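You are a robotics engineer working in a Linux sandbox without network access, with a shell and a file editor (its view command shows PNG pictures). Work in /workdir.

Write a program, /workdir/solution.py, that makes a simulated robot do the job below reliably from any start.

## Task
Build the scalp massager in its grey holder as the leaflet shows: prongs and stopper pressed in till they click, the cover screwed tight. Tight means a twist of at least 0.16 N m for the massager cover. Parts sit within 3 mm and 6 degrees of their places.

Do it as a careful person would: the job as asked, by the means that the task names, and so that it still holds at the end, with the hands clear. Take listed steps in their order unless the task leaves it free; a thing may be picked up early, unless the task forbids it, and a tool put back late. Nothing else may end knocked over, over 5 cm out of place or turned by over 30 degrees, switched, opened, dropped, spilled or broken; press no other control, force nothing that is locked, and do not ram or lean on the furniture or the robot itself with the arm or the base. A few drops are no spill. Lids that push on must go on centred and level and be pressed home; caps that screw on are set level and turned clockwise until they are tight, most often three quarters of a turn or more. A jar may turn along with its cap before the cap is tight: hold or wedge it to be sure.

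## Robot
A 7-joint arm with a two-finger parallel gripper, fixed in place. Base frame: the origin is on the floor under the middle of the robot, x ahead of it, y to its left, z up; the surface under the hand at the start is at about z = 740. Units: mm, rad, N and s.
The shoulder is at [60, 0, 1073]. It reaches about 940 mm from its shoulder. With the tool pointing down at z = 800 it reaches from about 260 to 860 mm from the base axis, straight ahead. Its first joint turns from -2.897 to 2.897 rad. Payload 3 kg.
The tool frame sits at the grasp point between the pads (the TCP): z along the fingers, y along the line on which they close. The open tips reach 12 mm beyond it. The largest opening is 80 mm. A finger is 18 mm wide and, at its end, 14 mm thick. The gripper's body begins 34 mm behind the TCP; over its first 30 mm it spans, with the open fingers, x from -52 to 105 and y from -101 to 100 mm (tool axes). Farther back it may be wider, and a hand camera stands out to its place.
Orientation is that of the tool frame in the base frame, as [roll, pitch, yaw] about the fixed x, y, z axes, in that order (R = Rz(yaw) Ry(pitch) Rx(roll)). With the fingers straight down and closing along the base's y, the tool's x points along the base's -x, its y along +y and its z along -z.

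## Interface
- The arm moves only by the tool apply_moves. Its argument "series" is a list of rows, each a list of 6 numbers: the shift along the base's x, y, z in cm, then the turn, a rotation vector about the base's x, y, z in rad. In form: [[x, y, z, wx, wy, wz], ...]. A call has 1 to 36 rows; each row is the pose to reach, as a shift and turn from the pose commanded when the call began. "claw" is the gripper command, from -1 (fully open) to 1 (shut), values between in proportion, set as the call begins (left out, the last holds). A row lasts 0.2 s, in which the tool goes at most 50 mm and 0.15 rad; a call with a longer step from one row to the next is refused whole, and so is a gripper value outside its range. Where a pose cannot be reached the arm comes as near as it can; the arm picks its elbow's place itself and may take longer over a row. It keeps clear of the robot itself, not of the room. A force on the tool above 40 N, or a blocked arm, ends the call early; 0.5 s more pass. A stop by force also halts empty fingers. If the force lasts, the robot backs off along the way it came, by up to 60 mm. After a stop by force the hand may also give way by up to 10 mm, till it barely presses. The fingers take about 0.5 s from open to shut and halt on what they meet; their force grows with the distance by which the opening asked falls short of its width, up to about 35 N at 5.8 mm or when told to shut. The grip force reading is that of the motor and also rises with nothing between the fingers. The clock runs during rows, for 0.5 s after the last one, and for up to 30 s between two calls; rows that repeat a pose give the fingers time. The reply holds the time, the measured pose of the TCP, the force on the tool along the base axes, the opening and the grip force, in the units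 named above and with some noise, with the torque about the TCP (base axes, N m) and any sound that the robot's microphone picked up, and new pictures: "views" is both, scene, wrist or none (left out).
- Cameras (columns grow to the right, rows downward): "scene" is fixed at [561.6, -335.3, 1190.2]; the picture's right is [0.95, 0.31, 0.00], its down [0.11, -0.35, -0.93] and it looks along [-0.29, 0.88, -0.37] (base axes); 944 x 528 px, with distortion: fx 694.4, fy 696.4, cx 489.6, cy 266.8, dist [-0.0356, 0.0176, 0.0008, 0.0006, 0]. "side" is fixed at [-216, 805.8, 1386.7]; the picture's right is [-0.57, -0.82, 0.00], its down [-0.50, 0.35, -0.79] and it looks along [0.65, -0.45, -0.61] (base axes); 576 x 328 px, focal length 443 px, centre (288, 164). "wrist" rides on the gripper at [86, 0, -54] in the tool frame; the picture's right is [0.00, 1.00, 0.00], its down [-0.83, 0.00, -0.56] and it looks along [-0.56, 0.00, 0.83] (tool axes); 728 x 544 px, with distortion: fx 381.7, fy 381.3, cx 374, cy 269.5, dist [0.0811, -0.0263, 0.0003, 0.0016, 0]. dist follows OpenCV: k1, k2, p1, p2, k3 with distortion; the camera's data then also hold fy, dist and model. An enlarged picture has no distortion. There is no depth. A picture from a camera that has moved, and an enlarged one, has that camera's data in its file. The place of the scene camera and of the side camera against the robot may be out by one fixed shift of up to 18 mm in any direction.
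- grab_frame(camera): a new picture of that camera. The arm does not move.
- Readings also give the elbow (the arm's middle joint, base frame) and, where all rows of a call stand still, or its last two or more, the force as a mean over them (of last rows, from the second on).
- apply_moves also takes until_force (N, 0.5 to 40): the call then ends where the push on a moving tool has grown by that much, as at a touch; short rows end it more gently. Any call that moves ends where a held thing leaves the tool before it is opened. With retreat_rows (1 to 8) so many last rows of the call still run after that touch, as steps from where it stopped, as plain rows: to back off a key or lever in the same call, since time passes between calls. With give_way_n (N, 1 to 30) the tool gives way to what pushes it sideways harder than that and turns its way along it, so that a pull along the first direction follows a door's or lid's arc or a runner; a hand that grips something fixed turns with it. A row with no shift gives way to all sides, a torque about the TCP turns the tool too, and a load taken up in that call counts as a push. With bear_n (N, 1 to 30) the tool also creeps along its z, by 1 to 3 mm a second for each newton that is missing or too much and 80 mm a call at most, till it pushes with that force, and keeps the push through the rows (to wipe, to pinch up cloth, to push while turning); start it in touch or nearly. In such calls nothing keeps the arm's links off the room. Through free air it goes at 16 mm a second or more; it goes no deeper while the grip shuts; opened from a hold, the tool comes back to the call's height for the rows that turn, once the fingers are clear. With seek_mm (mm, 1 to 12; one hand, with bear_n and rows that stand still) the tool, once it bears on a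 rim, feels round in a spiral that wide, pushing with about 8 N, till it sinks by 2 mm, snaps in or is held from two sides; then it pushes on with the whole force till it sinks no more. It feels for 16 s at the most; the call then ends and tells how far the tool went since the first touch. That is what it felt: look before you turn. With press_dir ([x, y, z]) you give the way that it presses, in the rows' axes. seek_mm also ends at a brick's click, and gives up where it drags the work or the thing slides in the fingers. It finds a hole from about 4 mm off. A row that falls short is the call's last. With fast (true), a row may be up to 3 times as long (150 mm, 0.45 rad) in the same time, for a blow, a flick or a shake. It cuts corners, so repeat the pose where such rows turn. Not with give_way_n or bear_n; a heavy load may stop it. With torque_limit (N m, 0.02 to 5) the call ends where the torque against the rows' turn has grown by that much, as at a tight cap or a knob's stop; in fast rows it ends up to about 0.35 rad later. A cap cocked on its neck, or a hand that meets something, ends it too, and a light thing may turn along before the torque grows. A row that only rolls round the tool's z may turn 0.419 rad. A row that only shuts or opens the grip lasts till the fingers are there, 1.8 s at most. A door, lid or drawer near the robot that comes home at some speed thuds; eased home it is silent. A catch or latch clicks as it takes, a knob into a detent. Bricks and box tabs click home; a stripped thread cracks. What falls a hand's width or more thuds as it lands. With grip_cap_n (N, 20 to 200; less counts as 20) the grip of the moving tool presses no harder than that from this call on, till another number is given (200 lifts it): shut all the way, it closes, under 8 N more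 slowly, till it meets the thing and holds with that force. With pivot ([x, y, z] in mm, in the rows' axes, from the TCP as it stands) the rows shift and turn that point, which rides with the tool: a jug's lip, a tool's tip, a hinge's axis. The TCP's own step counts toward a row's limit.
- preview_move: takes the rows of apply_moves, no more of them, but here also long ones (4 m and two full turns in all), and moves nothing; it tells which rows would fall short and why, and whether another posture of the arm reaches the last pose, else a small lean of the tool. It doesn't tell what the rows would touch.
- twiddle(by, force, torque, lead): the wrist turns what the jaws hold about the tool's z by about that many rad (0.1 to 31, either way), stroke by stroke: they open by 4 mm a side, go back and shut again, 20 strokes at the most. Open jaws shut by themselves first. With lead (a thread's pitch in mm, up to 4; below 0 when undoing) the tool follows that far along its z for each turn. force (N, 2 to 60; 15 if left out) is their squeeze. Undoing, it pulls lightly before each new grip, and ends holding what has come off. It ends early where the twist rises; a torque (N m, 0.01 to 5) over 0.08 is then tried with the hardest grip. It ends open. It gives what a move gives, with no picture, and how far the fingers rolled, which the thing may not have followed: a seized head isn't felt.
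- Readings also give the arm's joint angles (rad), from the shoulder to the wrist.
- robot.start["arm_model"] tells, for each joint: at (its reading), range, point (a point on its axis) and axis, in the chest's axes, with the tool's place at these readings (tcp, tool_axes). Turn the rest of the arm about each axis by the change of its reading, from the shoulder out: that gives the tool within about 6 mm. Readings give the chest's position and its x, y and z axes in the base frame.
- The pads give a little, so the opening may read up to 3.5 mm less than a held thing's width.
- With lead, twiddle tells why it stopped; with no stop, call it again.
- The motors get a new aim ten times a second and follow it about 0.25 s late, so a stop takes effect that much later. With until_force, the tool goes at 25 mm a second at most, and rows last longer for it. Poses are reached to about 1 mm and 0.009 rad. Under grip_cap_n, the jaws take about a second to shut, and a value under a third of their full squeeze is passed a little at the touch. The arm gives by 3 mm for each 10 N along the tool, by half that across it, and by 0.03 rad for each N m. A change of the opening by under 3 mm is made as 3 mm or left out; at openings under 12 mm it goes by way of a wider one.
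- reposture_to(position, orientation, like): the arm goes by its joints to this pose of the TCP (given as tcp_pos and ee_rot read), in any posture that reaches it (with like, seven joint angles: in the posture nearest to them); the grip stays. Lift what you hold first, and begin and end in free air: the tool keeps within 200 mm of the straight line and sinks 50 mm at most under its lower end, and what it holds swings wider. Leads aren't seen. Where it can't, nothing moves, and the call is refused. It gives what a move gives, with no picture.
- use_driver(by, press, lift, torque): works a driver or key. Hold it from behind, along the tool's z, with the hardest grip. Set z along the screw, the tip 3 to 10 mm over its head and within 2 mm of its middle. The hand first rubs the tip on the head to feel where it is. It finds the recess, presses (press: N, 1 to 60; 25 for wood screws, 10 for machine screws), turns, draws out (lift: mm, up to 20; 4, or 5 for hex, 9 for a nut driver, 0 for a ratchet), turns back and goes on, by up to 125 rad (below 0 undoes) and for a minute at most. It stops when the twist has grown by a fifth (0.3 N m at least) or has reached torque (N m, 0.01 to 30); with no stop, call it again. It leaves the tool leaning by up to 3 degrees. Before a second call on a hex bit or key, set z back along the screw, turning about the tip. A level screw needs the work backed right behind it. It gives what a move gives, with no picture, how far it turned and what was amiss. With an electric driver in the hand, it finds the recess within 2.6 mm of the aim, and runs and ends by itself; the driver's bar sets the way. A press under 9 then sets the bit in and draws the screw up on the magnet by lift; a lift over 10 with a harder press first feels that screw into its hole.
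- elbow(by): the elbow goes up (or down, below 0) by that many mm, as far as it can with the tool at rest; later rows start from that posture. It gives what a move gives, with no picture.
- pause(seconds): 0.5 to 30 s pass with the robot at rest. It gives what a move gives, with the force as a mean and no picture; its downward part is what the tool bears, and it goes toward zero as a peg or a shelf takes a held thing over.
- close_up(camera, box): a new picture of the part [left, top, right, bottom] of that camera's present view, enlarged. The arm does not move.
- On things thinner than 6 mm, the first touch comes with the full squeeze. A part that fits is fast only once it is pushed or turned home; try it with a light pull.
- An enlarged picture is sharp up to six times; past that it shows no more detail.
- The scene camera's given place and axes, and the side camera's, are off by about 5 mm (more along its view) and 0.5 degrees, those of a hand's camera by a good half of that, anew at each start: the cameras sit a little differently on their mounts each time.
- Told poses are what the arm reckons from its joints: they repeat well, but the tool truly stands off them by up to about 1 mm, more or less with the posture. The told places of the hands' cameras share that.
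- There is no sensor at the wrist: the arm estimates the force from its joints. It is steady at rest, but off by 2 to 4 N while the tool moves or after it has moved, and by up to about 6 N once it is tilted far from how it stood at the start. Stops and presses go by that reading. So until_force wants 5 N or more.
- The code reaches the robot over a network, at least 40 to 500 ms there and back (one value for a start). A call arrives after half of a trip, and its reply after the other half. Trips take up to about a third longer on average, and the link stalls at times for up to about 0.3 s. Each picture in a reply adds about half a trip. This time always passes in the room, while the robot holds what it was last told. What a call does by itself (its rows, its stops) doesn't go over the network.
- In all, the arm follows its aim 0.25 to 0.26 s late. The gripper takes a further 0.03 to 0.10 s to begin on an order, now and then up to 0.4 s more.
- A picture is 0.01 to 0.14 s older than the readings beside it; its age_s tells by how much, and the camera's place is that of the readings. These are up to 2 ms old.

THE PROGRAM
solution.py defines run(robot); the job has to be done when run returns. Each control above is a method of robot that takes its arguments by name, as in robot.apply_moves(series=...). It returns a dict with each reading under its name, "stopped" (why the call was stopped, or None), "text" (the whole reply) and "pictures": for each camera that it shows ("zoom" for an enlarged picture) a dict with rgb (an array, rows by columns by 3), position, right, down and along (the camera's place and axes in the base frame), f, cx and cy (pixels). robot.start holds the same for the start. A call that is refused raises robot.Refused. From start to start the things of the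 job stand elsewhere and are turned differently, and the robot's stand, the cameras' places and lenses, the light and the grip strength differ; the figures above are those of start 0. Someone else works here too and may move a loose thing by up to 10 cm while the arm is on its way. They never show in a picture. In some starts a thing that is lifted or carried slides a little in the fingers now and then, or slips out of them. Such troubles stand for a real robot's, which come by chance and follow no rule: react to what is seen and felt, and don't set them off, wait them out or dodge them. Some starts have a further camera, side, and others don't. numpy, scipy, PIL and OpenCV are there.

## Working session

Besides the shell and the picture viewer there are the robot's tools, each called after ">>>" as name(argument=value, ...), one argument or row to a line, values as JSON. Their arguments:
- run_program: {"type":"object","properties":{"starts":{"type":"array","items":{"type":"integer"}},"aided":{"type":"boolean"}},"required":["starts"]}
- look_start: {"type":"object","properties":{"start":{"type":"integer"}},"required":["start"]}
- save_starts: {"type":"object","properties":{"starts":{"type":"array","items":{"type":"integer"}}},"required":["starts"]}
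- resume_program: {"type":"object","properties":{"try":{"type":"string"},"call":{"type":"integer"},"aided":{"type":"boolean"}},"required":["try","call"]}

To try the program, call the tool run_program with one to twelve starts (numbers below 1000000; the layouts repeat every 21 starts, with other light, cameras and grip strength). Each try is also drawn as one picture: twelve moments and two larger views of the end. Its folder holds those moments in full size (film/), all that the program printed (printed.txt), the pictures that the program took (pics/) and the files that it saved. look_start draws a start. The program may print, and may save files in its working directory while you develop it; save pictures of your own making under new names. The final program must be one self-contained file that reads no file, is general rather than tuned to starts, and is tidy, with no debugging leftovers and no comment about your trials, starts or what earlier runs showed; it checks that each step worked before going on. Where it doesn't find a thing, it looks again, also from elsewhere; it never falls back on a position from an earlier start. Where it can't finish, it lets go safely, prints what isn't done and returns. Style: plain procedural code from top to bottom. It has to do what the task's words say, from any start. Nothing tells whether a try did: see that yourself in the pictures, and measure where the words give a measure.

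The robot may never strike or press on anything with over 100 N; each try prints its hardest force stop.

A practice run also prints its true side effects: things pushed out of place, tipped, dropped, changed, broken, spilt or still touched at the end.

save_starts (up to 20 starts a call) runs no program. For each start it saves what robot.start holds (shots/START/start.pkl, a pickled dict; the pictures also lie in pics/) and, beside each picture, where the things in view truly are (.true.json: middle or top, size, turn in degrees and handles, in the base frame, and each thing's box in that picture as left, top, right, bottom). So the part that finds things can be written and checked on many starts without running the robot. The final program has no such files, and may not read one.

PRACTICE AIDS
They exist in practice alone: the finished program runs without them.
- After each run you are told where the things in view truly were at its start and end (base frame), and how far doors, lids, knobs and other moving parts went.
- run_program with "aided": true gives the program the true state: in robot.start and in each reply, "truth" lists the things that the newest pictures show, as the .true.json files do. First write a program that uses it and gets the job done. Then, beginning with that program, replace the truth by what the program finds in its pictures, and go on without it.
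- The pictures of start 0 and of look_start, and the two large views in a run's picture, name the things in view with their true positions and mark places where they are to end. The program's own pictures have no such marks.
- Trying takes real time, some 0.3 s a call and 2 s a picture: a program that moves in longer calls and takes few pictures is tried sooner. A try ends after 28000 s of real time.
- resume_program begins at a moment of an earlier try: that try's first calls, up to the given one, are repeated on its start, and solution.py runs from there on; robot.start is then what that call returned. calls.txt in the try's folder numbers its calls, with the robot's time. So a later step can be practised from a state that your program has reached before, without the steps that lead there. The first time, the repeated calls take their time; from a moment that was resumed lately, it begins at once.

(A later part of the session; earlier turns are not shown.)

```bash
cd /workdir; cat dev/d_vision.py dev/e_search.py
```

```text
# ---------------------------------------------------------------- pictures and outlines

CAMERA_IN_TOOL = np.array([86.0, 0.0, -54.0])
WOOD = np.array([200.0, 172.0, 130.0])   # every picture is scaled so that the table has this colour

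# Each of these is above zero where a pixel has the thing's colour.
COLOURS = {
    'holder': lambda r, g, b: np.minimum(25 - (r - b), 0.8 * (150 - g)),
    'plate': lambda r, g, b: np.minimum(0.5 * (r - 95), 2 * (b - 0.8 * r)),
    'prong': lambda r, g, b: r + b - 2.15 * g - 6,
    'head': lambda r, g, b: r + b - 2.15 * g - 6,
    'heads': lambda r, g, b: r + b - 2.15 * g - 6,
    'tank': lambda r, g, b: np.minimum(1.5 * r - 1.2 * g - b - 3, 3 * (g - b)),
    'cover': lambda r, g, b: g - 1.15 * r - 6,
    'stopper': lambda r, g, b: np.minimum(0.5 * (r - 95), 2 * (b - 0.8 * r)),
    'leaflet': lambda r, g, b: b - 0.8 * r + 5,
    'plate holes': lambda r, g, b: hollows(b, 0.8),
    'block holes': lambda r, g, b: hollows(r, 0.5),
    'tank mouth': lambda r, g, b: hollows(r, 0.8),
}
LOOKS = {'plate': ('plate', 'plate holes'), 'block': ('block holes',), 'tank': ('tank', 'tank mouth')}


def hollows(image, share):
    """Above zero in spots that are darker than this share of their surroundings."""
    return share * cv2.morphologyEx(image.copy(), cv2.MORPH_CLOSE, np.ones((71, 71))) - image


def is_wood(rgb):
    red, green, blue = np.moveaxis(np.log(rgb + 8), -1, 0)
    return (np.abs(red - green - 0.16) < 0.24) & (np.abs(green - blue - 0.36) < 0.24)


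def develop(shot):
    """A picture of the wrist camera, freed from distortion and from colour cast."""
    lens = np.array([[shot['f'], 0, shot['cx']], [0, shot['fy'], shot['cy']], [0, 0, 1]])
    rgb = cv2.GaussianBlur(shot['rgb'].astype(np.float32), (0, 0), 0.8)
    rgb = cv2.undistort(rgb, lens, np.array(shot['dist']))
    wood = is_wood(rgb)
    if wood.mean() > 0.03:
        arm['gain'] = (WOOD / np.median(rgb[wood], 0)).astype(np.float32)
    told = pose(shot['position'], np.array([shot['right'], shot['down'], shot['along']]).T)
    return {'rgb': rgb * arm['gain'], 'lens': lens, 'told': told, 'tool': arm['tool'], 'opening': arm['opening']}


def colour(picture, kind):
    if kind not in picture:
        picture[kind] = COLOURS[kind](*np.moveaxis(picture['rgb'], -1, 0))
    return picture[kind]


def camera(picture):
    return picture['told'] @ arm['mount']


def pixels(picture, points):
    seen = apply(inv(camera(picture)), points) @ picture['lens'].T
    return seen[..., :2] / np.maximum(seen[..., 2:], 1e-3)


def sample(image, spots, outside=np.nan):
    return map_coordinates(image, [spots[..., 1], spots[..., 0]], order=1, cval=outside)


def blocked(picture, points, things):
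    """Which points are out of the picture, or behind the fingers or one of these things."""
    eye = camera(picture)[:3, 3]
    hidden = np.isnan(sample(picture['rgb'][..., 0], pixels(picture, points)))
    ways = unit(eye - points)[:, None]
    near_eye = eye - ways * np.arange(50, 125, 2.0)[:, None]
    before = np.arange(50, 125, 2.0) < np.linalg.norm(eye - points, axis=1)[:, None]
    hidden |= (inside(fingers(picture['opening'] - 1), apply(inv(picture['tool']), near_eye)) & before).any(1)
    for thing in things:
        local = apply(inv(thing['place']), points[:, None] + ways * np.arange(2, 100, 2.0)[:, None])
        if np.linalg.norm(local[:, ::8], axis=2).min(initial=999) < 140:
            hidden |= inside(SHAPES[thing['kind']], local).any(1)
    return hidden


def outline(kind, place, picture):
    """Points on a thing's outline as the camera sees it, and the way out of the thing at each."""
    points, along, one, other = creases(kind)
    rays = points - apply(inv(place), camera(picture)[:3, 3])
    rim = (rays * one).sum(1) * (rays * other).sum(1) < 0
    points, rays, between_facets = points[rim], unit(rays[rim]), (one + other)[rim]
    out = unit(np.cross(along[rim], rays))
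    out *= np.sign((out * between_facets).sum(1, keepdims=True))
    steps = np.r_[np.arange(-70, 70, 2.5), np.arange(-4.4, 4.5, 0.8)][:, None]
    free = ~inside(SHAPES[kind], (points + 0.3 * out)[:, None] + rays[:, None] * steps).any(1)
    return apply(place, points[free]), out[free] @ place[:3, :3].T


def edges(kind, place, picture, others, reach):
    """The visible outline: its points, the ways out, and how far out (mm) the picture has the edge.

    The last is NaN where no edge of the thing's colour lies within reach. The fourth result is the
    size of a pixel at each point.
    """
    found = []
    for look in LOOKS.get(kind, [kind]):
        points, out = outline(look, place, picture)
        things = list(others) + [{'kind': kind, 'place': place}] * (look != kind)
        seen = ~np.any([blocked(picture, points + side * out + 0.5 * UP, things) for side in (0.7, -0.7)], 0)
        points, out = points[seen], out[seen]
        size = 1 / np.linalg.norm(pixels(picture, points + out) - pixels(picture, points), axis=1)
        found.append((points, out, nearest_edge(picture, look, points, out, size, reach), size))
    return [np.concatenate(part) for part in zip(*found)]


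def nearest_edge(picture, look, points, out, size, reach):
    span = int(2 * reach / np.median(size)) + 4 if len(points) else 4
    steps = np.arange(-span - 4, span + 5) / 2
    lines = points[:, None] + (size[:, None] * steps)[..., None] * out[:, None]
    values = sample(colour(picture, look), pixels(picture, lines))
    within, beyond = values[:, :-8], values[:, 8:]
    fall = values[:, 3:-5] - values[:, 5:-3]
    worth = np.where((within > 0) & (beyond < 0.3 * within) & (within - beyond > 14), fall, 0)
    peak = (fall >= np.roll(fall, 1, 1)) & (fall >= np.roll(fall, -1, 1))
    worth = (worth * peak * np.exp(-(steps[4:-4] * 2 / span) ** 2))[:, 1:-1]
    best, rows = np.nan_to_num(worth).argmax(1) + 1, np.arange(len(points))
    a, b, c = (fall[rows, best + k] for k in (-1, 0, 1))
    offset = (steps[4:-4][best] + (c - a) / (4 * (2 * b - a - c) + 1e-6)) * size
    return np.where(worth[rows, best - 1] > 0, offset, np.nan)


def leverage(points, out, frame):
    """How far each point moves outward as its thing shifts (mm) and turns (degrees) in a frame."""
    out = out @ frame[:3, :3]
    return np.c_[out, np.radians(np.cross(apply(inv(frame), points), out))]


def nudge(step):
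    return pose(step[:3], Rotation.from_rotvec(step[3:], degrees=True).as_matrix())


def robust_step(matches, spread, done, reach, worth=25):
    """The least-squares step from matches (leverage, offsets, pixel sizes) and a prior of this spread.

    Neighbouring matches err alike, so all of them together count as no more than worth.
    """
    rows, offsets, sizes = (np.concatenate(part) for part in zip(*matches))
    found = np.isfinite(offsets)
    rows, offsets, sizes = rows[found], offsets[found], sizes[found]
    prior = np.diag(1 / np.maximum(spread, 1e-3) ** 2)
    step = np.zeros(len(spread))
    for scale in (reach, reach / 2, reach / 4, reach / 6):
        misfit = (offsets - rows @ step) / np.maximum(scale, 0.6 * sizes)
        weights = 1 / (1 + misfit ** 2) ** 2 / (0.5 * sizes) ** 2 / max(1, len(rows) / worth)
        step = np.linalg.solve(rows.T * weights @ rows + prior, rows.T * weights @ offsets - prior @ done)
    return step


def fit(kind, guess, pictures, spread, others=(), reach=6.0, frame=None):
    """The pose near a guess whose outline agrees best with the pictures, and the share that agrees.

    spread: how far the guess may be off, along (mm) and about (degrees) the axes of the frame, which
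    are those of the base through the thing's origin unless given.
    """
    frame = pose(guess[:3, 3]) if frame is None else frame
    done = np.zeros(6)
    for reach in np.geomspace(reach, 1.2, 4 + int(reach / 4)):
        moved = frame @ nudge(done)
        found = [edges(kind, moved @ inv(frame) @ guess, picture, others, reach) for picture in pictures]
        matches = [(leverage(points, out, moved), offsets, sizes) for points, out, offsets, sizes in found]
        done = done + robust_step(matches, np.array(spread, float), done, reach)
    place = frame @ nudge(done) @ inv(frame) @ guess
    return place, agreement(kind, place, pictures, others)


def agreement(kind, place, pictures, others=(), least=0.6):
    """The share of a thing's visible outline that the pictures bear out; the least share of it should show."""
    found = [edges(kind, place, picture, others, 1.5) for picture in pictures]
    good = np.concatenate([np.abs(offsets) < 0.3 + 2 * sizes for _, _, offsets, sizes in found])
    return good.sum() / max(len(good), least * outline_length(kind, place, pictures[0]), 1)


def outline_length(kind, place, picture):
    return len(outline(LOOKS.get(kind, [kind])[0], place, picture)[0])


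# ---------------------------------------------------------------- finding things on the table

SPAN = 500   # the maps reach this far to each side of world['middle']

# A way of resting: the pose over the ground, the height that is best told from above, and the turns worth trying.
PLATE_FLAT = (np.eye(4), 9, range(0, 180, 10))
PRONG_LYING = (flat(8, 0, 6.9) @ turn('y', 83), 7, range(0, 180, 12))
TANK_UPRIGHT = (np.eye(4), 38, [0])
TANK_LYING = (flat(-30, 0, 33.55) @ turn('y', 90), 34, range(0, 360, 15))
COVER_UPRIGHT = (np.eye(4), 42, [0])
COVER_LYING = (flat(-30, 0, 40.7) @ turn('y', 90), 41, range(0, 360, 15))
STOPPER_UPRIGHT = (flat(0, 0, 8), 22, [0])
STOPPER_LYING = (flat(-4, 0, 10.45) @ turn('y', 90), 11, range(0, 360, 20))
STOPPER_OVERTURNED = (flat(0, 0, 13.9) @ turn('y', 180), 14, [0])

# How each thing may rest, on what (None for the table) and how high that ground is; the usual way comes first.
RESTING = {
    'holder': [((np.eye(4), 6, range(0, 90, 10)), None, 0)],
    'leaflet': [((turn('x', -27), 0, range(0, 360, 6)), None, 0)],
    'block': [((np.eye(4), 40, range(0, 180, 4)), None, 0)],
    'plate': [(PLATE_FLAT, None, 0), (PLATE_FLAT, 'holder', SEAT + 3)],
    'prong': [(PRONG_LYING, None, 0), (PRONG_LYING, 'block', 40), (PRONG_LYING, 'holder', SEAT + FLOOR)],
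    'tank': [(TANK_UPRIGHT, None, 0), (TANK_LYING, None, 0), (TANK_UPRIGHT, 'holder', SEAT + 10)],
    'cover': [(COVER_UPRIGHT, None, 0), (COVER_LYING, None, 0), (COVER_UPRIGHT, 'holder', SEAT + 15)],
    'stopper': [(STOPPER_UPRIGHT, 'block', 32)] + [
        (way, *ground) for way in (STOPPER_UPRIGHT, STOPPER_LYING, STOPPER_OVERTURNED)
        for ground in ((None, 0), ('block', 40))],
}
# What the view from above leaves open.
VARIANTS = {'prong': [turn('z', 0), turn('z', 180)], 'leaflet': [pose((x, 0, 0)) for x in (-90, -45, 0, 45, 90)]}
CONVINCING = {'holder': 0.7, 'leaflet': 0.35, 'block': 0.45, 'stopper': 0.55, 'plate': 0.55, 'tank': 0.4, 'cover': 0.4,
              'prong': 0.6}


def cells(points, size):
    """Row and column of the map cell under each point."""
    index = np.clip(np.rint((points[..., :2] - world['middle'][:2] + SPAN) / size), 0, 2 * SPAN // size)
    return index[..., 0].astype(int), index[..., 1].astype(int)


def cell_points(size, height=TABLE):
    steps = np.arange(-SPAN, SPAN + 1, size)
    return np.stack(np.meshgrid(steps, steps, [0], indexing='ij'), -1)[:, :, 0] + [*world['middle'][:2], height]


def top_view(pictures, test, height, size):
    """For each map cell at this height, the share of the pictures that show it and pass the test there."""
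    grid, layers = cell_points(size, height), []
    for picture in pictures:
        image = np.where(picture['rgb'].any(-1), test(picture), np.nan).astype(np.float32)
        for solid in fingers(picture['opening']):
            spots = pixels(picture, apply(picture['tool'], corners(solid).reshape(-1, 3)))
            cv2.fillConvexPoly(image, cv2.convexHull(spots.astype(np.int32)), np.nan)
        layers.append(sample(image, pixels(picture, grid)))
    return np.nansum(layers, 0) / np.maximum(np.isfinite(layers).sum(0), 1)


def round_kernel(radius):
    return cv2.getStructuringElement(cv2.MORPH_ELLIPSE, (2 * int(radius) + 1,) * 2)


def stamp(look, place, size):
    """A filter that answers with 1 where a thing, turned as given, is seen from above."""
    spots = np.rint(apply(place, skin(look))[:, :2] / size).astype(int)
    half = np.abs(spots).max() + 3
    shape = np.zeros((2 * half + 1,) * 2, np.float32)
    shape[tuple((spots + half).T)] = 1
    band = cv2.dilate(shape, round_kernel(2)) - shape
    if look == 'leaflet':   # it hides what is behind it
        band *= size * np.tensordot(place[:2, 1], np.indices(shape.shape) - half, 1) < 40
    return shape / shape.sum() - band / band.sum()


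def ground_under(points):
    """The height of the table, or of what stands on it, closely under each point."""
    columns = points[:, None] - np.arange(0, 16, 0.25)[:, None] * UP
    filled = np.zeros(columns.shape[:2], bool)
    for thing in known('holder', 'block', 'plate'):
        filled |= inside(SHAPES[thing['kind']], apply(inv(thing['place']), columns))
    return np.where(filled & ~filled[:, :1], columns[..., 2] + 0.1, TABLE).max(1)


def lie_down(place):
    """The pose in which a prong comes to rest here."""
    way = heading(bearing(place[:3, 2]))
    z, _, radius = SHAPES['prong'][0]['profile'].T
    ground = ground_under(np.array([*place[:2, 3], max(place[2, 3], TABLE + 7)]) + z[:, None] * way)
    slopes = np.linspace(-0.2, 0.4, 61)
    heights = (ground + radius - slopes[:, None] * (z + 5)).max(1)
    slope = slopes[heights.argmin()]
    return flat(*place[:2, 3], heights.min() + 5 * slope, bearing(way)) @ turn('y', 90 - np.degrees(np.arcsin(slope)))


def fit_resting(kind, guess, pictures, others, reach):
    """Fit a thing that rests as guessed; one that has been in the hand may also have come down askew."""
    if kind == 'prong':
        rough, _ = fit(kind, lie_down(guess), pictures, (reach, reach, 3, 4, 4, 15), others, reach)
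        place, quality = fit(kind, lie_down(rough), pictures, (2, 2, 0.5, 2, 2, 5), others, 2)
        place = lie_down(place)
    else:
        spread = (reach, reach, 7 if kind == 'holder' else 0.7, 0, 0, 10)
        place, quality = fit(kind, guess, pictures, spread, others, reach)
    if quality < 0.8 and kind in arm['handled']:
        askew = fit(kind, guess, pictures, (reach, reach, 5, 8, 8, 10), others, reach + 2)
        if askew[1] > max(quality + 0.15, 0.65):
            return askew
    return place, quality


def known(*kinds, but=None):
    return [thing for thing in world['things'] if thing is not but and (not kinds or thing['kind'] in kinds)]


def loose(*kinds):
    return [thing for thing in known(*kinds) if not thing['set']]


def forget(thing):
    world['things'] = known(but=thing)


def near(things, kind, place):
    """How many of these things are of this kind and at this place."""
    middle = middle_of({'kind': kind, 'place': place})
    return sum(thing['kind'] == kind and np.linalg.norm(middle_of(thing) - middle) < 6 for thing in things)


def sightings(kind, resting, pictures, count):
    """Up to count things of this kind, resting like this, that the pictures show and that aren't known yet."""
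    (rest, height, yaws), support, ground = resting
    look = LOOKS.get(kind, [kind])[0]
    size = {'leaflet': 8, 'holder': 4}.get(kind, 2)
    share = top_view(pictures, lambda picture: colour(picture, look) > 0, TABLE + ground + height, size)
    if kind == 'prong':
        share -= cv2.morphologyEx(share, cv2.MORPH_OPEN, round_kernel(9))
    share *= world['area'][::size // 2, ::size // 2]
    for thing in known(kind):
        share = erase(share, thing, size)
    allowed = np.ones_like(share)
    if support == 'holder':
        allowed *= np.linalg.norm((cell_points(size) - world['middle'])[..., :2], axis=2) < 50
    if support == 'block':
        allowed -= erase(allowed, known('block')[0], size) if known('block') else 1
    if kind == 'leaflet':   # it faces the holder
        allowed = np.array([(cell_points(size) - world['middle']) @ heading(yaw + 90) > 0 for yaw in yaws])
    stamps, found = [stamp(look, turn('z', yaw) @ rest, size) for yaw in yaws], []
    for _ in range(count + 4):
        scores = allowed * [cv2.filter2D(share, -1, each, borderType=cv2.BORDER_CONSTANT) for each in stamps]
        if len(found) == count or scores.max() < 0.08:
            break
        k, *cell = np.unravel_index(scores.argmax(), scores.shape)
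        spot = flat(*cell_points(size)[tuple(cell)][:2], TABLE + ground, yaws[k])
        guesses = [spot @ variant @ rest for variant in VARIANTS.get(kind, [np.eye(4)])]
        fits = [fit_resting(kind, guess, pictures, known() + found, 3 * size) for guess in guesses]
        place, quality = max(fits, key=second)
        dbg('     try', kind, show(place), round(scores.max(), 2), round(quality, 2)) if DEBUG or quality < CONVINCING[kind] or kind in arm['handled'] else 0  # DEV
        quality -= max(0, 0.25 - scores.max()) + 0.1 * near(arm['mistaken'], kind, place)
        quality -= 0.1 * (resting is not RESTING[kind][0])
        convincing = quality > CONVINCING[kind] and not near(known() + found, kind, place)
        if convincing:
            found.append({'kind': kind, 'place': place, 'set': kind in ('holder', 'leaflet'), 'quality': quality})
        share = erase(share, {'kind': look, 'place': place if convincing else guesses[len(guesses) // 2]}, size)
    return found


def search(kind, pictures, count=1):
    """Add up to count things of this kind that the pictures show to the known ones."""
    ways = RESTING[kind] if 'clutter' in world else RESTING[kind][:1]
    found = [thing for resting in ways for thing in sightings(kind, resting, pictures, count)]
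    found.sort(key=lambda thing: -thing['quality'])
    distinct = [thing for k, thing in enumerate(found) if not near(found[:k], kind, thing['place'])]
    world['things'] += distinct[:count]


def middle_of(thing):
    return apply(thing['place'], skin(thing['kind']).mean(0))


def second(pair):
    return pair[1]


def erase(image, thing, size, margin=3):
    covered = np.zeros(image.shape, np.uint8)
    covered[cells(apply(thing['place'], skin(thing['kind'])), size)] = 1
    return image * (cv2.dilate(covered, round_kernel(margin / size)) == 0)


def map_table(pictures):
    """Where bare wood shows, and the table's extent."""
    wood = top_view(pictures, lambda picture: is_wood(picture['rgb']), TABLE, 2) > 0.15
    wood = cv2.morphologyEx(wood.astype(np.uint8), cv2.MORPH_OPEN, round_kernel(4))
    if not wood.any():
        raise Trouble('the table is not to be seen')
    _, labels, stats, _ = cv2.connectedComponentsWithStats(wood)
    top = labels == 1 + stats[1:, cv2.CC_STAT_AREA].argmax()
    world['wood'] = wood
    world['table'] = cv2.fillConvexPoly(np.zeros_like(wood), cv2.convexHull(cv2.findNonZero(top.astype(np.uint8))), 1)
    world['area'] = world['table']
```

```bash
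cd /workdir; cat dev/f_room.py dev/g_motion.py dev/h_survey.py
```

```text
# ---------------------------------------------------------------- keeping clear of things

MARGINS = np.array([0.8, 2, 3.5, 5, 8, 12, 18])
TALLEST = 1010.0     # nothing on the table stands higher than the leaflet
MAST = (-160, 160)   # the post on the robot's own stand


def build_roofs(but=()):
    """Height maps of everything except these things, grown by each of the margins."""
    heights = world['clutter'].copy()
    for thing in known():
        if not any(thing is other for other in but):
            points = apply(thing['place'], skin(thing['kind']))
            np.maximum.at(heights, cells(points, 1), points[:, 2].astype(np.float32))
    roofs, grown = [], 0
    for margin in MARGINS:
        heights = cv2.dilate(heights, round_kernel(round(margin) - grown))
        grown = round(margin)
        roofs.append(heights + np.float32(margin))
    world['roofs'] = np.dstack(roofs)


def margins_kept(points):
    """For each of a stack of point sets, how many of the margins all its points keep."""
    if 'roofs' not in world:
        return (points[..., 2].min(-1)[:, None] > TALLEST + MARGINS).sum(1)
    return (points[..., 2:] > world['roofs'][cells(points, 1)]).all(1).sum(1)


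@cache
def hand_skin(opening):
    """Points on the fingers, including the room that they close through, and on the rest of the hand."""
    gap = box((-9.5, 9.5), (-opening / 2, opening / 2), (11.9, 12))
    return box_skin(fingers(opening) + [gap], 3.0), box_skin(HAND_BODY, 9.0)


def hand_room(tools, opening, load=None):
    """A grade for the room round the hand and its load at each tool pose: 0 collides, 5 is ample."""
    tips, body = hand_skin(round(opening))
    if load is not None:
        tips = np.r_[tips, apply(load['hold'], skin(load['kind'])[::23])]
    grades = []
    for some in np.array_split(tools, len(tools) // 100 + 1):
        bulk = apply(some, body)
        over_table = (bulk[..., 2].min(1)[:, None] > TABLE + MARGINS).sum(1)
        grades.append(np.minimum(margins_kept(apply(some, tips)), np.minimum(margins_kept(bulk), over_table) - 2))
    return np.clip(np.concatenate(grades), 0, 5)


BALL = unit(np.array([p for p in itertools.product((-2, -1, 0, 1, 2), repeat=3) if max(np.abs(p)) == 2], float))


def arm_clear(joints):
    """Whether the arm, taken as a row of balls, keeps off the mast, the table and the things on it."""
    points, axes, tools = forward(joints)
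    elbow, wrist = points[:, 3], points[:, 4]
    balls = [(apply(tools, (0, 0, -190)), 52), (wrist + 50 * axes[:, 5], 52), (wrist - 50 * axes[:, 5], 52)]
    balls += [(wrist + share * (elbow - wrist), 55 + 30 * share) for share in (0, 0.2, 0.4, 0.6, 0.8, 1)]
    surface = np.concatenate([middle[:, None] + radius * BALL for middle, radius in balls], 1)
    off_mast = np.linalg.norm(points[:, 2:, :2] - MAST, axis=2).min(1) > 135
    return (margins_kept(surface) >= 6) & (surface[..., 2].min(1) > TABLE + 10) & off_mast


def postures(route):
    """Postures at the first of these tool poses from which the arm can follow them all, the nearest first."""
    joints, good = solve(route[-1], seed_postures(route[-1]), 40, relax=True)
    for target in route[::-1]:
        joints = joints[good]
        if len(joints) == 0:
            return joints
        joints, good = solve(target, joints, 6)
        good &= (joint_room(joints) > 0.08) & (np.abs(joints[:, 2]) < 1.6) & arm_clear(joints)
    for refused in arm['refused']:
        good &= np.abs(joints - refused).max(1) > 0.25
    return np.array(sorted(joints[good], key=effort))


def effort(joints):
    """What a posture costs: the way there, and nearness to the joints' ends."""
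    way = np.abs(joints - arm['joints']) @ (1, 1, 1, 1, 0.7, 0.7, 0.35)
    return way + abs(joints[2]) + 0.5 * abs(joints[4]) + 8 * max(0, 0.35 - joint_room(joints))


def choose(options, least=1):
    """The best of the options that is clear and within reach, with its posture; or None.

    An option holds a cost, the fingers' opening, and a route: tool poses joined by straight moves.
    """
    options = [{**option, 'cost': option['cost'] + 5 * times_failed(option['route'][-1])}
               for option in options if within_reach(option['route'][-1])]
    options.sort(key=lambda option: option['cost'])
    best, bound = None, np.inf
    for batch in (options[k:k + 120] for k in range(0, len(options), 120)):
        if batch[0]['cost'] >= bound:
            break
        for opening in {option['opening'] for option in batch}:
            some = [option for option in batch if option['opening'] == opening]
            for option, grade in zip(some, hand_room(np.array([option['route'][-1] for option in some]), opening)):
                option['grade'] = grade
        for option in sorted((option for option in batch if option['grade'] >= least), key=price):
            if price(option) >= bound:
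                break
            option['grade'] = hand_room(waypoints(option['route'], 6), option['opening']).min()
            found = postures(waypoints(option['route'], 45)) if option['grade'] >= least else []
            if len(found) and price(option) + 0.4 * effort(found[0]) < bound:
                best, bound = {**option, 'joints': found[0]}, price(option) + 0.4 * effort(found[0])
    return best


def price(option):
    return option['cost'] + (9, 6, 3.5, 2, 1, 0)[option['grade']]


def times_failed(tool):
    return sum(np.abs((tool - other) * (30, 30, 30, 1)).max() < 7 for other in arm['failed'])


def within_reach(tool):
    return np.linalg.norm(apply(tool, (0, 0, -207)) - arm['points'][0]) < 795


def waypoints(route, spacing):
    found = [route[0][None]]
    for start, end in zip(route, route[1:]):
        distance, angle = apart(start, end)
        count = int(max(distance, 120 * angle) / spacing) + 1
        found.append(between(start, end, np.arange(1, count + 1) / count))
    return np.concatenate(found)


def lifted(joints, height):
    """A posture like this one with the hand at least so high, drawn in where the arm is far out."""
    tool = forward(joints[None])[2][0]
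    target = raised(tool, max(0, height - tool[2, 3]))
    inward = -heading(bearing(tool[:3, 3] - arm['points'][0]))
    for pull in (0, 30, 70, 120):
        found, good = solve(pose(pull * inward) @ target, joints[None], 20)
        if good[0] and joint_room(found[0]) > 0.05:
            return found[0]
    return joints


def joint_path(goal, load):
    """Postures on a clear way to the goal, as low as the things in between allow."""
    ends = np.array([arm['joints'], goal])
    first, last = hand_room(forward(ends)[2], arm['opening'], load)
    heights = sorted([0, 830, 870, 910, 960, 1020, 1090, forward(goal[None])[2][0, 2, 3]])
    for ample, height in itertools.product((4, 2), heights):
        path = np.array([ends[0], lifted(ends[0], height), lifted(goal, height), goal])
        counts = [int(np.abs(b - a).max() / 0.03) + 2 for a, b in zip(path, path[1:])]
        steps = np.concatenate([np.linspace(a, b, count) for a, b, count in zip(path, path[1:], counts)])
        gain = np.arange(len(steps)) // (4 if ample == 4 else 8)
        wanted = np.minimum(ample, np.minimum(first + gain, last + gain[::-1]))
        if (hand_room(forward(steps)[2], arm['opening'], load) >= wanted).all() and arm_clear(steps)[gain > 1].all():
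            return path
    raise Trouble('there is no clear way for the arm')


# ---------------------------------------------------------------- moving

def note(reply):
    arm['tool'] = pose(reply['tcp_pos'], Rotation.from_euler('xyz', reply['ee_rot']).as_matrix())
    arm['joints'], arm['opening'] = np.array(reply['joint angles']), reply['opening']
    heard = [line for line in reply['text'].splitlines() if line.startswith('heard')]
    arm['clicks'] += sum('snap' in line or 'click' in line for line in heard)
    return reply


def stay(rows=1, **options):
    return note(arm['robot'].apply_moves(series=[[0.0] * 6] * rows, **options))


def look():
    return develop(stay(views='wrist')['pictures']['wrist'])


def set_opening(width):
    """The gripper skips small changes, so these go by way of a wider opening."""
    for step in (8, 0) if 0.7 < abs(width - arm['opening']) < 4 < width else (0,):
        stay(2, claw=float(np.clip(1 - (width + step) / 40, -1, 1)))


def glide(target, stride=25.0, **options):
    """Move in a straight line, by stride mm a row. Tells whether a force ended the move."""
    if apart(arm['tool'], target)[1] > 0.1:
        stride = min(stride, 17)
    steps = waypoints([arm['tool'], target], stride)[1:]
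    for batch in np.array_split(steps, len(steps) // 36 + 1):
        shifts = (batch[:, :3, 3] - arm['tool'][:3, 3]) / 10
        turns = Rotation.from_matrix(batch[:, :3, :3] @ arm['tool'][:3, :3].T).as_rotvec()
        if note(arm['robot'].apply_moves(series=np.c_[shifts, turns].tolist(), **options))['stopped']:
            return True
    return False


def settle(target, stride=25.0, within=0.45):
    """Move through free air to a pose, and correct what is left."""
    for _ in range(3):
        if glide(target, stride):
            raise Trouble('the hand was stopped on its way')
        distance, angle = apart(arm['tool'], target)
        if distance < within and angle < within / 70:
            return
    if distance > 2.0 or angle > 0.03:
        raise Trouble('the hand did not get to its place')


def feel_down(target, force, beyond=0.0, stride=2):
    """Go down to a pose, or so far beyond it, till the push has grown by force. Gives the height left."""
    if arm['tool'][2, 3] < target[2, 3] + 15 or not glide(raised(target, 11), 2.5 * stride, until_force=force):
        glide(raised(target, -beyond), stride, until_force=force)
    return arm['tool'][2, 3] - target[2, 3]


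def swing_to(joints):
    """One stretch by the joints. Tells whether the arm took the posture that was asked for."""
    tool = forward(joints[None])[2][0]
    angles = Rotation.from_matrix(tool[:3, :3]).as_euler('xyz')
    try:
        reply = arm['robot'].reposture_to(position=tool[:3, 3].tolist(), orientation=angles.tolist(), like=joints.tolist())
    except arm['robot'].Refused:
        dbg('   REFUSED', sys.exc_info()[1], show(arm['tool']), '->', show(tool), arm['joints'].round(2), joints.round(2))  # DEV
        return False
    if note(reply)['stopped']:
        raise Trouble(f"the arm was stopped on its way: {reply['stopped'].split(';')[0]}")
    if np.abs(arm['joints'] - joints).max() > 0.15: dbg('   posture off', (arm['joints'] - joints).round(2), joints.round(2)) # DEV
    return np.abs(arm['joints'] - joints).max() < 0.2


def travel(goal, load=None):
    """Go by the joints to a posture, in short stretches along a clear way."""
    for stretch in (0.6, 0.3):
        path, stops = joint_path(goal, load), []
        for start, end in zip(path, path[1:]):
            count = int(np.ceil((np.abs(end - start) / (1, 1, 1, 1, 2, 2, 3)).max() / stretch - 0.01))
            stops += list(np.linspace(start, end, count + 1)[1:])
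        if all(map(swing_to, stops)):
            return
    arm['refused'].append(goal)
    raise Trouble('the arm does not take the posture that is needed')


def rise(height):
    """Lift the hand straight up to a height, drawing it in where the arm is far out."""
    if arm['tool'][2, 3] < height - 2:
        glide(forward(lifted(arm['joints'], height)[None])[2][0], 35)


def view_from_above(point, height):
    """A picture of a point on the table, from as nearly overhead as the arm can get."""
    outward = bearing(point - arm['points'][0])
    options = []
    for yaw, slant in itertools.product(range(-180, 180, 30), (0, 12, 24, 36)):
        eye = [*point[:2], TABLE] + height * (UP - np.tan(np.radians(slant)) * heading(outward))
        aim = Rotation.from_rotvec(-slant * heading(outward + 90), degrees=True).as_matrix()
        tool = pose(eye, aim) @ hand_down((0, 0, 0), outward + yaw, 34) @ pose(-CAMERA_IN_TOOL)
        options.append({'cost': slant / 5, 'opening': round(arm['opening']), 'route': [tool]})
    best = choose(options, least=4)
    if best is None:
        raise Trouble('no place to look from')
    travel(best['joints'])
    return look()


# ---------------------------------------------------------------- the survey

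WANTED = {'cover': 1, 'tank': 1, 'plate': 1, 'stopper': 1, 'prong': 5}


def find_holder():
    """Sweep the camera to both sides of where the hand started, till the holder shows. Gives pictures of it."""
    facing = bearing(arm['zero tool'][:3, 3] - arm['points'][0])
    for radius, side in itertools.product((680, 540), (0, -28, 28, -56, 56, -84, 84)):
        world.clear()
        world.update(things=[], middle=arm['points'][0] + radius * heading(facing + side))
        arm['mount'] = np.eye(4)
        try:
            pictures = [view_from_above(world['middle'], 430)]
            map_table(pictures)
            search('holder', pictures)
            for holder in known('holder'):
                world['middle'] = holder['place'][:3, 3].copy()
                pictures = turn_over_holder(1050, (-2.3, 0.8))
                calibrate([pictures])
                if agreement('holder', holder['place'], pictures) > CONVINCING['holder']:
                    return pictures
        except Trouble:
            continue
    raise Trouble('the holder is not to be seen')


def turn_over_holder(height, rolls):
    """Pictures of the holder between which only the last joint turns."""
    out = world['middle'] - arm['points'][0]
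    spot = world['middle'] - heading(bearing(out)) * max(0, np.hypot(*out[:2]) - 720)
    found = postures([hand_down((*spot[:2], height), bearing(out) + 180)])
    if len(found) == 0:
        raise Trouble('the holder is out of reach')
    pictures = []
    for roll in sorted(rolls, key=lambda roll: abs(roll - arm['joints'][6])):
        travel(np.r_[found[0][:6], roll])
        pictures.append(look())
    return pictures


def calibrate(groups):
    """Find how the wrist camera truly sits, from groups of pictures of the holder.

    The arm's own error is the same within a group, so the holder may shift a little between groups.
    """
    holder = known('holder')[0]
    spread = np.r_[3, 3, 7, [0.4] * 3, 20, 20, 0, 0, 0, 20, [0.6, 0.6, 0.4] * len(groups)]
    done = np.r_[arm['mount'][:3, 3], Rotation.from_matrix(arm['mount'][:3, :3]).as_rotvec(degrees=True),
                 np.zeros(len(spread) - 6)]
    start = holder['place'] = flat(*holder['place'][:2, 3], TABLE, bearing(holder['place'][:3, 0]))
    for reach in (16, 12, 8, 5, 3, 2, 1.2, 1.2):
        matches = []
        for k, group in enumerate(groups):
            shift = slice(12 + 3 * k, 15 + 3 * k)
            place = pose(done[shift]) @ holder['place']
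            for picture in group:
                points, out, offsets, sizes = edges('holder', place, picture, known(but=holder), reach)
                rows = np.zeros((len(points), len(spread)))
                rows[:, :6], rows[:, 6:12] = -leverage(points, out, camera(picture)), leverage(points, out, place)
                rows[:, shift] = out
                matches.append((rows, offsets, sizes))
        done = done + robust_step(matches, spread, done, reach, 40 * len(matches))
        arm['mount'], holder['place'] = nudge(done[:6]), start @ nudge(done[6:12])
    holder['place'] = pose(done[-3:] * (1, 1, 0)) @ holder['place']
    dbg('mount', done[:6].round(2).tolist(), done[12:].round(1).tolist()) # DEV


def find_notches(pictures):
    """Turn the holder's pose so that x runs through the notches, where the lip's dark inner edge is missing."""
    holder = known('holder')[0]
    section = [(r, y, SEAT + 1.5) for r in np.arange(39, 46, 0.5) for y in (-5, 0, 5)]
    roughness = []
    for quarter in range(4):
        points = apply(holder['place'] @ turn('z', 90 * quarter), section)
        shades = np.log([sample(picture['rgb'][..., 1], pixels(picture, points)) + 5 for picture in pictures])
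        roughness.append(np.nansum(shades.std(1)))
    dbg('notch', np.round(roughness, 2)) # DEV
    if roughness[0] + roughness[2] > roughness[1] + roughness[3]:
        holder['place'] = holder['place'] @ turn('z', 90)


def find_parts(pictures):
    """Search the pictures for whatever is still missing. Tells whether all is found."""
    if not known('block'):
        search('block', pictures)
        for block in known('block'):
            ends = [block['place'] @ turn('z', yaw) for yaw in (0, 180)]
            block['place'] = max(ends, key=lambda end: fit('stopper', end @ STOPPER_ON_BLOCK, pictures, [1] * 3 + [0] * 3)[1])
    for kind, count in WANTED.items():
        if len(known(kind)) < count:
            search(kind, pictures, count - len(known(kind)))
    return bool(known('block')) and all(len(known(kind)) == count for kind, count in WANTED.items())


def map_clutter():
    """Whatever covers the wood and is none of the known things counts as a tall obstacle."""
    covered = world['table'] * (1 - world['wood'])
    for thing in known():
        covered = erase(covered, thing, 2, 20)
    covered = cv2.morphologyEx(covered, cv2.MORPH_OPEN, round_kernel(9))
    height = TABLE + 85 if known('leaflet') else TALLEST
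    world['clutter'] = (covered.repeat(2, 0).repeat(2, 1)[:-1, :-1] * height).astype(np.float32)


def overhead_spots():
    """Places to look down from: first four that cover the work area, then more in between."""
    rings = [(215, 45), (190, 0), (330, 22), (330, 67), (90, 45)]
    return [apply(known('holder')[0]['place'], radius * heading(first + 90 * k)) for radius, first in rings for k in range(4)]


def find_missing(pictures, spots):
    """Search these pictures, and then new ones from over the spots, till all parts are known."""
    spots = list(spots)
    while not find_parts(pictures):
        if not spots:
            missing = [kind for kind, count in WANTED.items() if len(known(kind)) < count]
            raise Trouble(f"not to be seen: {', '.join(missing or ['block'])}")
        try:
            pictures = pictures + [view_from_above(spots.pop(0), 420)]
        except Trouble:
            rise(1070)


def drop_vanished(picture, things):
    """Forget those of these things whose places the picture shows to be empty. Tells whether there were any."""
    before = len(known())
    for thing in things:
        offsets = edges(thing['kind'], thing['place'], picture, known(but=thing), 2.5)[2]
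        whole = outline_length(thing['kind'], thing['place'], picture)
        if len(offsets) > max(10, 0.6 * whole) and np.isfinite(offsets).mean() < 0.25:
            dbg('   vanished', thing['kind'], thing['place'][:3, 3].round(), len(offsets), whole, np.isfinite(offsets).mean().round(2))  # DEV
            forget(thing)
            arm['missed'].append(thing)
    return len(known()) < before


def review():
    """Look over the work area, and find again whatever has been moved."""
    build_roofs()
    picture = view_from_above(world['middle'], 400)
    drop_vanished(picture, loose())
    find_missing([picture], overhead_spots())


def survey():
    rise(1070)
    high = find_holder()
    spots = overhead_spots()
    pictures = [view_from_above(spot, 420) for spot in spots[:4]] + high
    map_table(pictures)
    search('leaflet', pictures)
    world['area'] = cv2.dilate(world['table'], round_kernel(15))
    for leaflet in known('leaflet'):
        foot = flat(*leaflet['place'][:3, 3], bearing(leaflet['place'][:3, 0]))
        world['area'] *= apply(inv(foot), cell_points(2))[..., 1] < 0
    find_missing(pictures, spots[4:])
    map_clutter()
    build_roofs()
    low = turn_over_holder(885, (-2.9, -0.8, 1.3))
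    calibrate([high, low])
    find_notches(low)
    world.update(surveyed=True, clearings=8)
```

```bash
cd /workdir; cat dev/i_grasps.py
```

```text
# ---------------------------------------------------------------- ways to take and to bring the parts

HOVER = 45.0
COLLAR = 2.5   # where the fingers take a prong by its collar, along its axis

# Round parts: the lowest height of the fingers on them, and their width there.
KNOBS = {'tank': (51.0, 21.2), 'cover': (52.5, 43.2), 'stopper': (3.5, 20.9)}

# How far above its seat a part is carried in, and how far above it the camera has a look first.
LEAD_IN = {'plate': (14, 46), 'prong': (20, 58), 'tank': (26, 42), 'cover': (72, 72), 'stopper': (16, 24)}


def reaching(point, yaw, tilt=0, roll=0, depth=0.0):
    """A tool pose in which the fingers pass a point by depth."""
    lowest = 12 * np.cos(np.radians(tilt)) + 9 * abs(np.sin(np.radians(tilt)))
    return hand_down(point, yaw, 0, roll) @ pose((0, 0, depth - lowest)) @ turn('y', tilt)


def viewpoint(tool, height):
    """A pose above this one and drawn back, so that the camera looks down on what lies under it."""
    tilt = np.degrees(np.arcsin(tool[2, 0]))
    back = np.clip(55 + 1.9 * tilt, -30, 65) * heading(bearing(tool[:3, 0]) + 180)
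    return pose(back + UP * height) @ tool


def grasp(tool, held, opening, width, cost, family, final=True):
    """An option for taking a part, which then has the pose held.

    The grasps of a family hold it alike. Only a final one may serve to build it in.
    """
    return {'route': [raised(tool, HOVER), tool], 'hold': inv(tool) @ held, 'opening': round(opening),
            'width': width, 'cost': cost, 'family': family, 'final': final}


def knob_grasps(kind, place):
    """Grasps of a round part by its top, whether it stands or lies; an overturned stopper is taken from its foot."""
    ledge, width = KNOBS[kind]
    flip = flat(0, 0, 13.9) @ turn('y', 180) if lean(place) > 135 else np.eye(4)
    found = []
    for yaw, tilt, slack in itertools.product(range(0, 360, 15), (0, 15, -15, 30, -30, 42, -42, 54, -54, 64, -64), (22, 10)):
        held = place @ turn('z', yaw)
        tool = held @ flip @ reaching((0, 0, ledge), 0, tilt)
        slant = 180 - lean(tool)
        if slant < 62 and abs(tool[2, 1]) < 0.13 and lowest_corner(tool, width + slack) > TABLE + 1:
            found.append(grasp(tool, held, width + slack, width, max(slant, abs(tilt)) / 8 + 20 / slack, tilt))
            found[-1]['route'].insert(0, viewpoint(tool, HOVER))
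    return found


def plate_grasps(place):
    """The plate is taken by one of its ears."""
    found = []
    for ear, camera_out, tilt, opening in itertools.product((0, 180), (0, 180), (0, 15, -15, 30, -30), (28, 21)):
        tool = reaching(apply(place @ turn('z', ear), (-52.5, 0, 7.5)), bearing(place[:3, 0]) + ear + camera_out, tilt)
        cost = abs(tilt) / 8 + camera_out / 60 + 2 * (opening < 28)
        found.append(grasp(tool, place, opening, 12, cost, (camera_out, tilt)))
    return found


def prong_grasps(place):
    """Grasps across a lying prong: square to it, or askew so that the closing fingers turn it into line.

    It can be set upright if it is taken by its collar, with the fingers leaning toward its tip.
    """
    spots = [(COLLAR, 0, 25), (COLLAR, 0, 20), (15.5, 0, 23), (15.5, 0, 17), (-11, 0, 22), (-11, 0, 17), (-18, 0, 16)]
    spots += [(z, side * skew, opening) for side in (1, -1)
              for z, skew, opening in ((15.5, 12, 27), (COLLAR, 15, 29), (-11, 15, 25))]
    found = []
    for z, skew, opening in spots:
        point = apply(place, (0, 0, z))
        held = flat(*point, skew) @ pose(-point) @ place
        if skew and margins_kept(apply(raised(held, 2.5), skin('prong')[None, ::5]))[0] == 0:
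            continue
        for side, slant, roll in itertools.product((1, -1), (-54, -42, -28, -14, 0, 12, 24, 32, 38, 44, 54), (0, 6, -6)):
            for depth in (7, 5.5, 4.3, 3.2):
                upright = z == COLLAR and slant >= 24 and skew == 0 and depth > 4
                tool = reaching(point, bearing(-side * held[:3, 2]), side * slant, roll, depth)
                cost = (abs(slant - 38) / 6 if upright else abs(slant) / 12) + abs(roll) / 4 + abs(skew) / 9
                cost += 0.7 * (7 - depth) + 2 * (opening < 21) + (z != COLLAR)
                if 1 < lowest_corner(tool, opening) - TABLE < (3 if skew else 12):
                    found.append(grasp(tool, held, opening, 11.2, cost, (side, slant), upright))
    return found


def lengthwise_grasps(place):
    """Grasps from the head to the tip of a prong that lies close along something."""
    tipward, tip, found = bearing(-place[:3, 2]), apply(place, (0, 0, -30)), []
    for side, slope, offset, opening in itertools.product((1, -1), (0, 5, 10), (0, 4, -4), (62, 57)):
        middle = np.array([*apply(place, (0, 0, -8))[:2], tip[2] + 22 * np.tan(np.radians(slope))])
        tool = reaching(middle + offset * heading(tipward + 90), tipward + 90 * side, 0, -side * slope, 1.8)
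        cost = 5 + slope / 3 + abs(offset) / 3 + 2 * (opening < 60)
        if lowest_corner(tool, opening) > TABLE + 0.5:
            found.append(grasp(tool, place, opening, 49, cost, 'lengthwise', False))
    return found


def lowest_corner(tool, opening):
    return apply(tool, [(x, side * (opening / 2 + 13), 12) for x in (-9, 9) for side in (-1, 1)])[:, 2].min()


def grasps(kind, place):
    if kind == 'prong':
        return prong_grasps(place) + lengthwise_grasps(place)
    return plate_grasps(place) if kind == 'plate' else knob_grasps(kind, place)


def plan_delivery(kind, hold, seat):
    """The best way to bring a part that is held like this to its seat, by way of a look at the seat."""
    above, peek = LEAD_IN[kind]
    options = []
    for yaw in (0, 180) if kind == 'plate' else range(0, 360, 15):
        tool = seat @ turn('z', yaw) @ inv(hold)
        route = [viewpoint(tool, peek), raised(tool, peek), raised(tool, above), tool]
        options.append({'route': route, 'opening': round(RELEASE[kind]), 'cost': 0, 'yaw': yaw})
    return choose(options)


RELEASE = {'plate': 24, 'prong': 22, 'tank': 34, 'cover': 58, 'stopper': 34}   # the opening that lets a part go


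def with_contents(part):
    """A part, and the tank if that is inside it."""
    return [part] + [tank for tank in known('tank', but=part) if np.linalg.norm(middle_of(tank) - middle_of(part)) < 30]


def in_sight(part, options):
    """Those options from whose first pose the camera can see most of the part."""
    if part['kind'] != 'prong' or not options:
        return options
    eyes = apply(np.array([option['route'][0] for option in options]), CAMERA_IN_TOOL)[:, None]
    spots = apply(part['place'], [(0, 0, z) for z in (-20, -5, 10)]) + 3 * UP
    free = [margins_kept(spot + np.linspace(0, 1, 40)[:, None] * (eyes - spot)) > 0 for spot in spots]
    return list(itertools.compress(options, np.sum(free, 0) >= 2))


def plan_grasp(part, seat=None):
    """The best grasp of a part with which it can go straight to its seat or, given none, to a free place."""
    kind = part['kind']
    build_roofs(but=with_contents(part))
    options = in_sight(part, [option for option in grasps(kind, part['place']) if option['final'] or seat is None])
    while True:
        best = choose(options)
        if best is None:
            return None
        hold = best['hold']
        if seat is None:
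            build_roofs()
            onward = plan_parking(kind, hold, best['width'], part['place'][:3, 3])
        else:
            build_roofs(but=[part] + known('tank') * (kind == 'cover'))
            onward = plan_delivery(kind, hold, seat)
        if onward:
            return best
        options = [option for option in options if option['family'] != best['family']]
        build_roofs(but=with_contents(part))


def open_ground():
    """For each cell of the table's map: how far it is from things and from the edge, and from the handiest reach."""
    free = (world['roofs'][::2, ::2, 0] < TABLE) * world['table'] * world['area']
    radius = np.linalg.norm((cell_points(2) - arm['points'][0])[..., :2], axis=2)
    return 2 * cv2.distanceTransform(free, cv2.DIST_L2, 5), np.abs(radius - np.clip(radius, 480, 660))


def ease(place):
    """The grade of the room for the plainest grasps of a prong."""
    tools = [reaching(apply(place, (0, 0, z)), bearing(place[:3, 2]) + yaw, tilt, depth=5.5)
             for z in (COLLAR, 15.5, -11) for yaw in (0, 180) for tilt in (0, 20, -20)]
    return (hand_room(np.array(tools), 23) * [within_reach(tool) for tool in tools]).max()


def shoved(place, z, way):
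    """Where a prong comes to lie as its end at z is pushed along a heading: pairs of a length and a pose.

    It swings round like a trailer that is backed, unless something beside it guides it.
    """
    spine, step, found = [(0, 0, along) for along in range(-30, 17, 3)], 5 * heading(way), []
    for length in range(5, 105, 5):
        end, angle = apply(place, (0, 0, z)), np.radians(way - bearing(-z * place[:3, 2]))
        guesses = [flat(*(end + step), swing * np.sin(angle)) @ pose(-end) @ place for swing in (-7.7, 0)]
        free = [guess for guess in guesses if margins_kept(apply(raised(guess, -1.5), spine)[None])[0]]
        if not free or (np.cos(angle) < 0.3 and length > 30):
            break
        place = free[0]
        found.append((length, lie_down(place)))
    return found[2::3]


def pushers(place, z, way, length):
    """Options for pushing a prong's end at z along a heading, with an edge of the shut fingers."""
    frame = flat(*apply(place, (0, 0, z)), way)
    body, found = apply(inv(frame) @ place, skin('prong')[::3]), []
    for yaw, ahead, side, shift, under in itertools.product(range(0, 360, 90), (0, 15, 30, -15), (0, 12, -12, 24, -24),
                                                            (0, 1, -1), (4.5, 2)):
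        depth, width = (14, 9) if yaw % 180 else (9, 14)
        aside = shift * (width - 4)
        before = body[np.abs(body[:, 1] - aside) < width + 3 + abs(side) / 5]
        gap = 4 + (np.tan(np.radians(max(ahead, 0))) * (before[:, 2] + under) - before[:, 0]).max()
        start = frame @ pose((-gap, 0, -under)) @ turn('y', ahead) @ turn('x', side) @ hand_down((-depth, aside, 12), yaw)
        if lowest_corner(start, 0) > TABLE + 0.4 and gap < 22:
            view = viewpoint(pose(apply(place, (0, 0, -8)), start[:3, :3]), 70)
            route = [view, raised(start, HOVER), start, pose((gap + length) * heading(way)) @ start]
            cost = (abs(ahead) + abs(side)) / 15 + abs(shift) / 2 + (under < 3)
            found.append({'route': route, 'opening': 0, 'cost': cost, 'by tip': z < 0})
    return found


def plan_shove(prong):
    """The best way to push a prong out into the open by one of its ends."""
    build_roofs(but=[prong])
    room, far = open_ground()
    inland = cv2.erode(world['table'] * world['area'], round_kernel(20))
    outcomes = []
    for z, angle in itertools.product((12, -28), range(0, 360, 12)):
        way = bearing(prong['place'][:3, 2]) + angle
        for length, place in shoved(prong['place'], z, way):
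            cell = cells(apply(place, (0, 0, -8)), 2)
            cost = length / 40 + 1.6 * (5 - ease(place)) + max(0, 50 - room[cell]) / 12 + far[cell] / 60
            outcomes += [(cost, z, way, length, place)] * int(inland[cell])
    best = None
    for cost, z, way, length, place in sorted(outcomes, key=lambda outcome: outcome[0]):
        if best and cost + 3 > price(best):
            break
        options = in_sight(prong, pushers(prong['place'], z, way, length))
        plan = choose([{**option, 'cost': cost + option['cost']} for option in options])
        if plan and (best is None or price(plan) < price(best)):
            best = plan
            best['outcome'] = place  # DEV
    return best


def free_spots(kind, close_to, count=8):
    """Places on the table that have room for a part and are easy to reach; a tall one keeps out of the way."""
    (room, far), grid = open_ground(), cell_points(2)
    worth = np.minimum(room, 75) - 0.08 * np.linalg.norm(grid - close_to, axis=2) - 0.3 * far
    worth[room < (45 if kind in ('prong', 'stopper') else 62)] = -np.inf
    for thing in known('prong', 'holder') * (kind in ('tank', 'cover')):
        worth -= np.maximum(0, 170 - np.linalg.norm(grid - thing['place'][:3, 3], axis=2))
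    spots = []
    while len(spots) < count and worth.max() > -np.inf:
        spots.append(grid[np.unravel_index(worth.argmax(), worth.shape)])
        worth[np.linalg.norm(grid - spots[-1], axis=2) < 45] = -np.inf
    return spots


def parking_poses(kind, hold, width):
    """The poses over the table in which the hand can let go of a part, the best first."""
    rests = [way[0] for way, support, _ in RESTING[kind] if support is None]
    if kind == 'stopper':   # overturned, it is let go so far tilted that it falls on its side
        rests[2] = flat(0, 0, 16) @ turn('y', 128)
    rests = [rest @ turn('z', spin) for rest in rests for spin in (0, 180)]
    tools = [raised(rest, TABLE) @ inv(hold) for rest in rests]
    body = hand_skin(0)[1]
    return [rest for rest, tool in zip(rests, tools)
            if lowest_corner(tool, width) > TABLE - 4 and apply(tool, body)[:, 2].min() > TABLE + 4]


def plan_parking(kind, hold, width, close_to):
    """Where to put a held part down so that it is easy to take again."""
    options, spots, rests = [], enumerate(free_spots(kind, close_to)), enumerate(parking_poses(kind, hold, width))
    for (rank, spot), (choice, rest), yaw in itertools.product(spots, rests, range(0, 360, 30)):
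        place = flat(*spot, yaw) @ rest
        tool = place @ inv(hold)
        again = reaching(apply(place, (0, 0, 14)), yaw + 180, 38, depth=7) if kind == 'prong' else tool
        room = hand_room(again[None], 24)[0]
        if room >= 3 - 2 * (kind == 'stopper'):
            options.append({'route': [raised(tool, HOVER), tool], 'opening': round(width + 12),
                            'cost': rank / 2 + 6 * choice + 5 - room, 'place': place, 'again': again})
    while True:
        best = choose(options)
        if best is None or choose([grasp(best['again'], best['place'], 24, 0, 0, None)]):
            return best
        options = [option for option in options if option['place'] is not best['place']]
```

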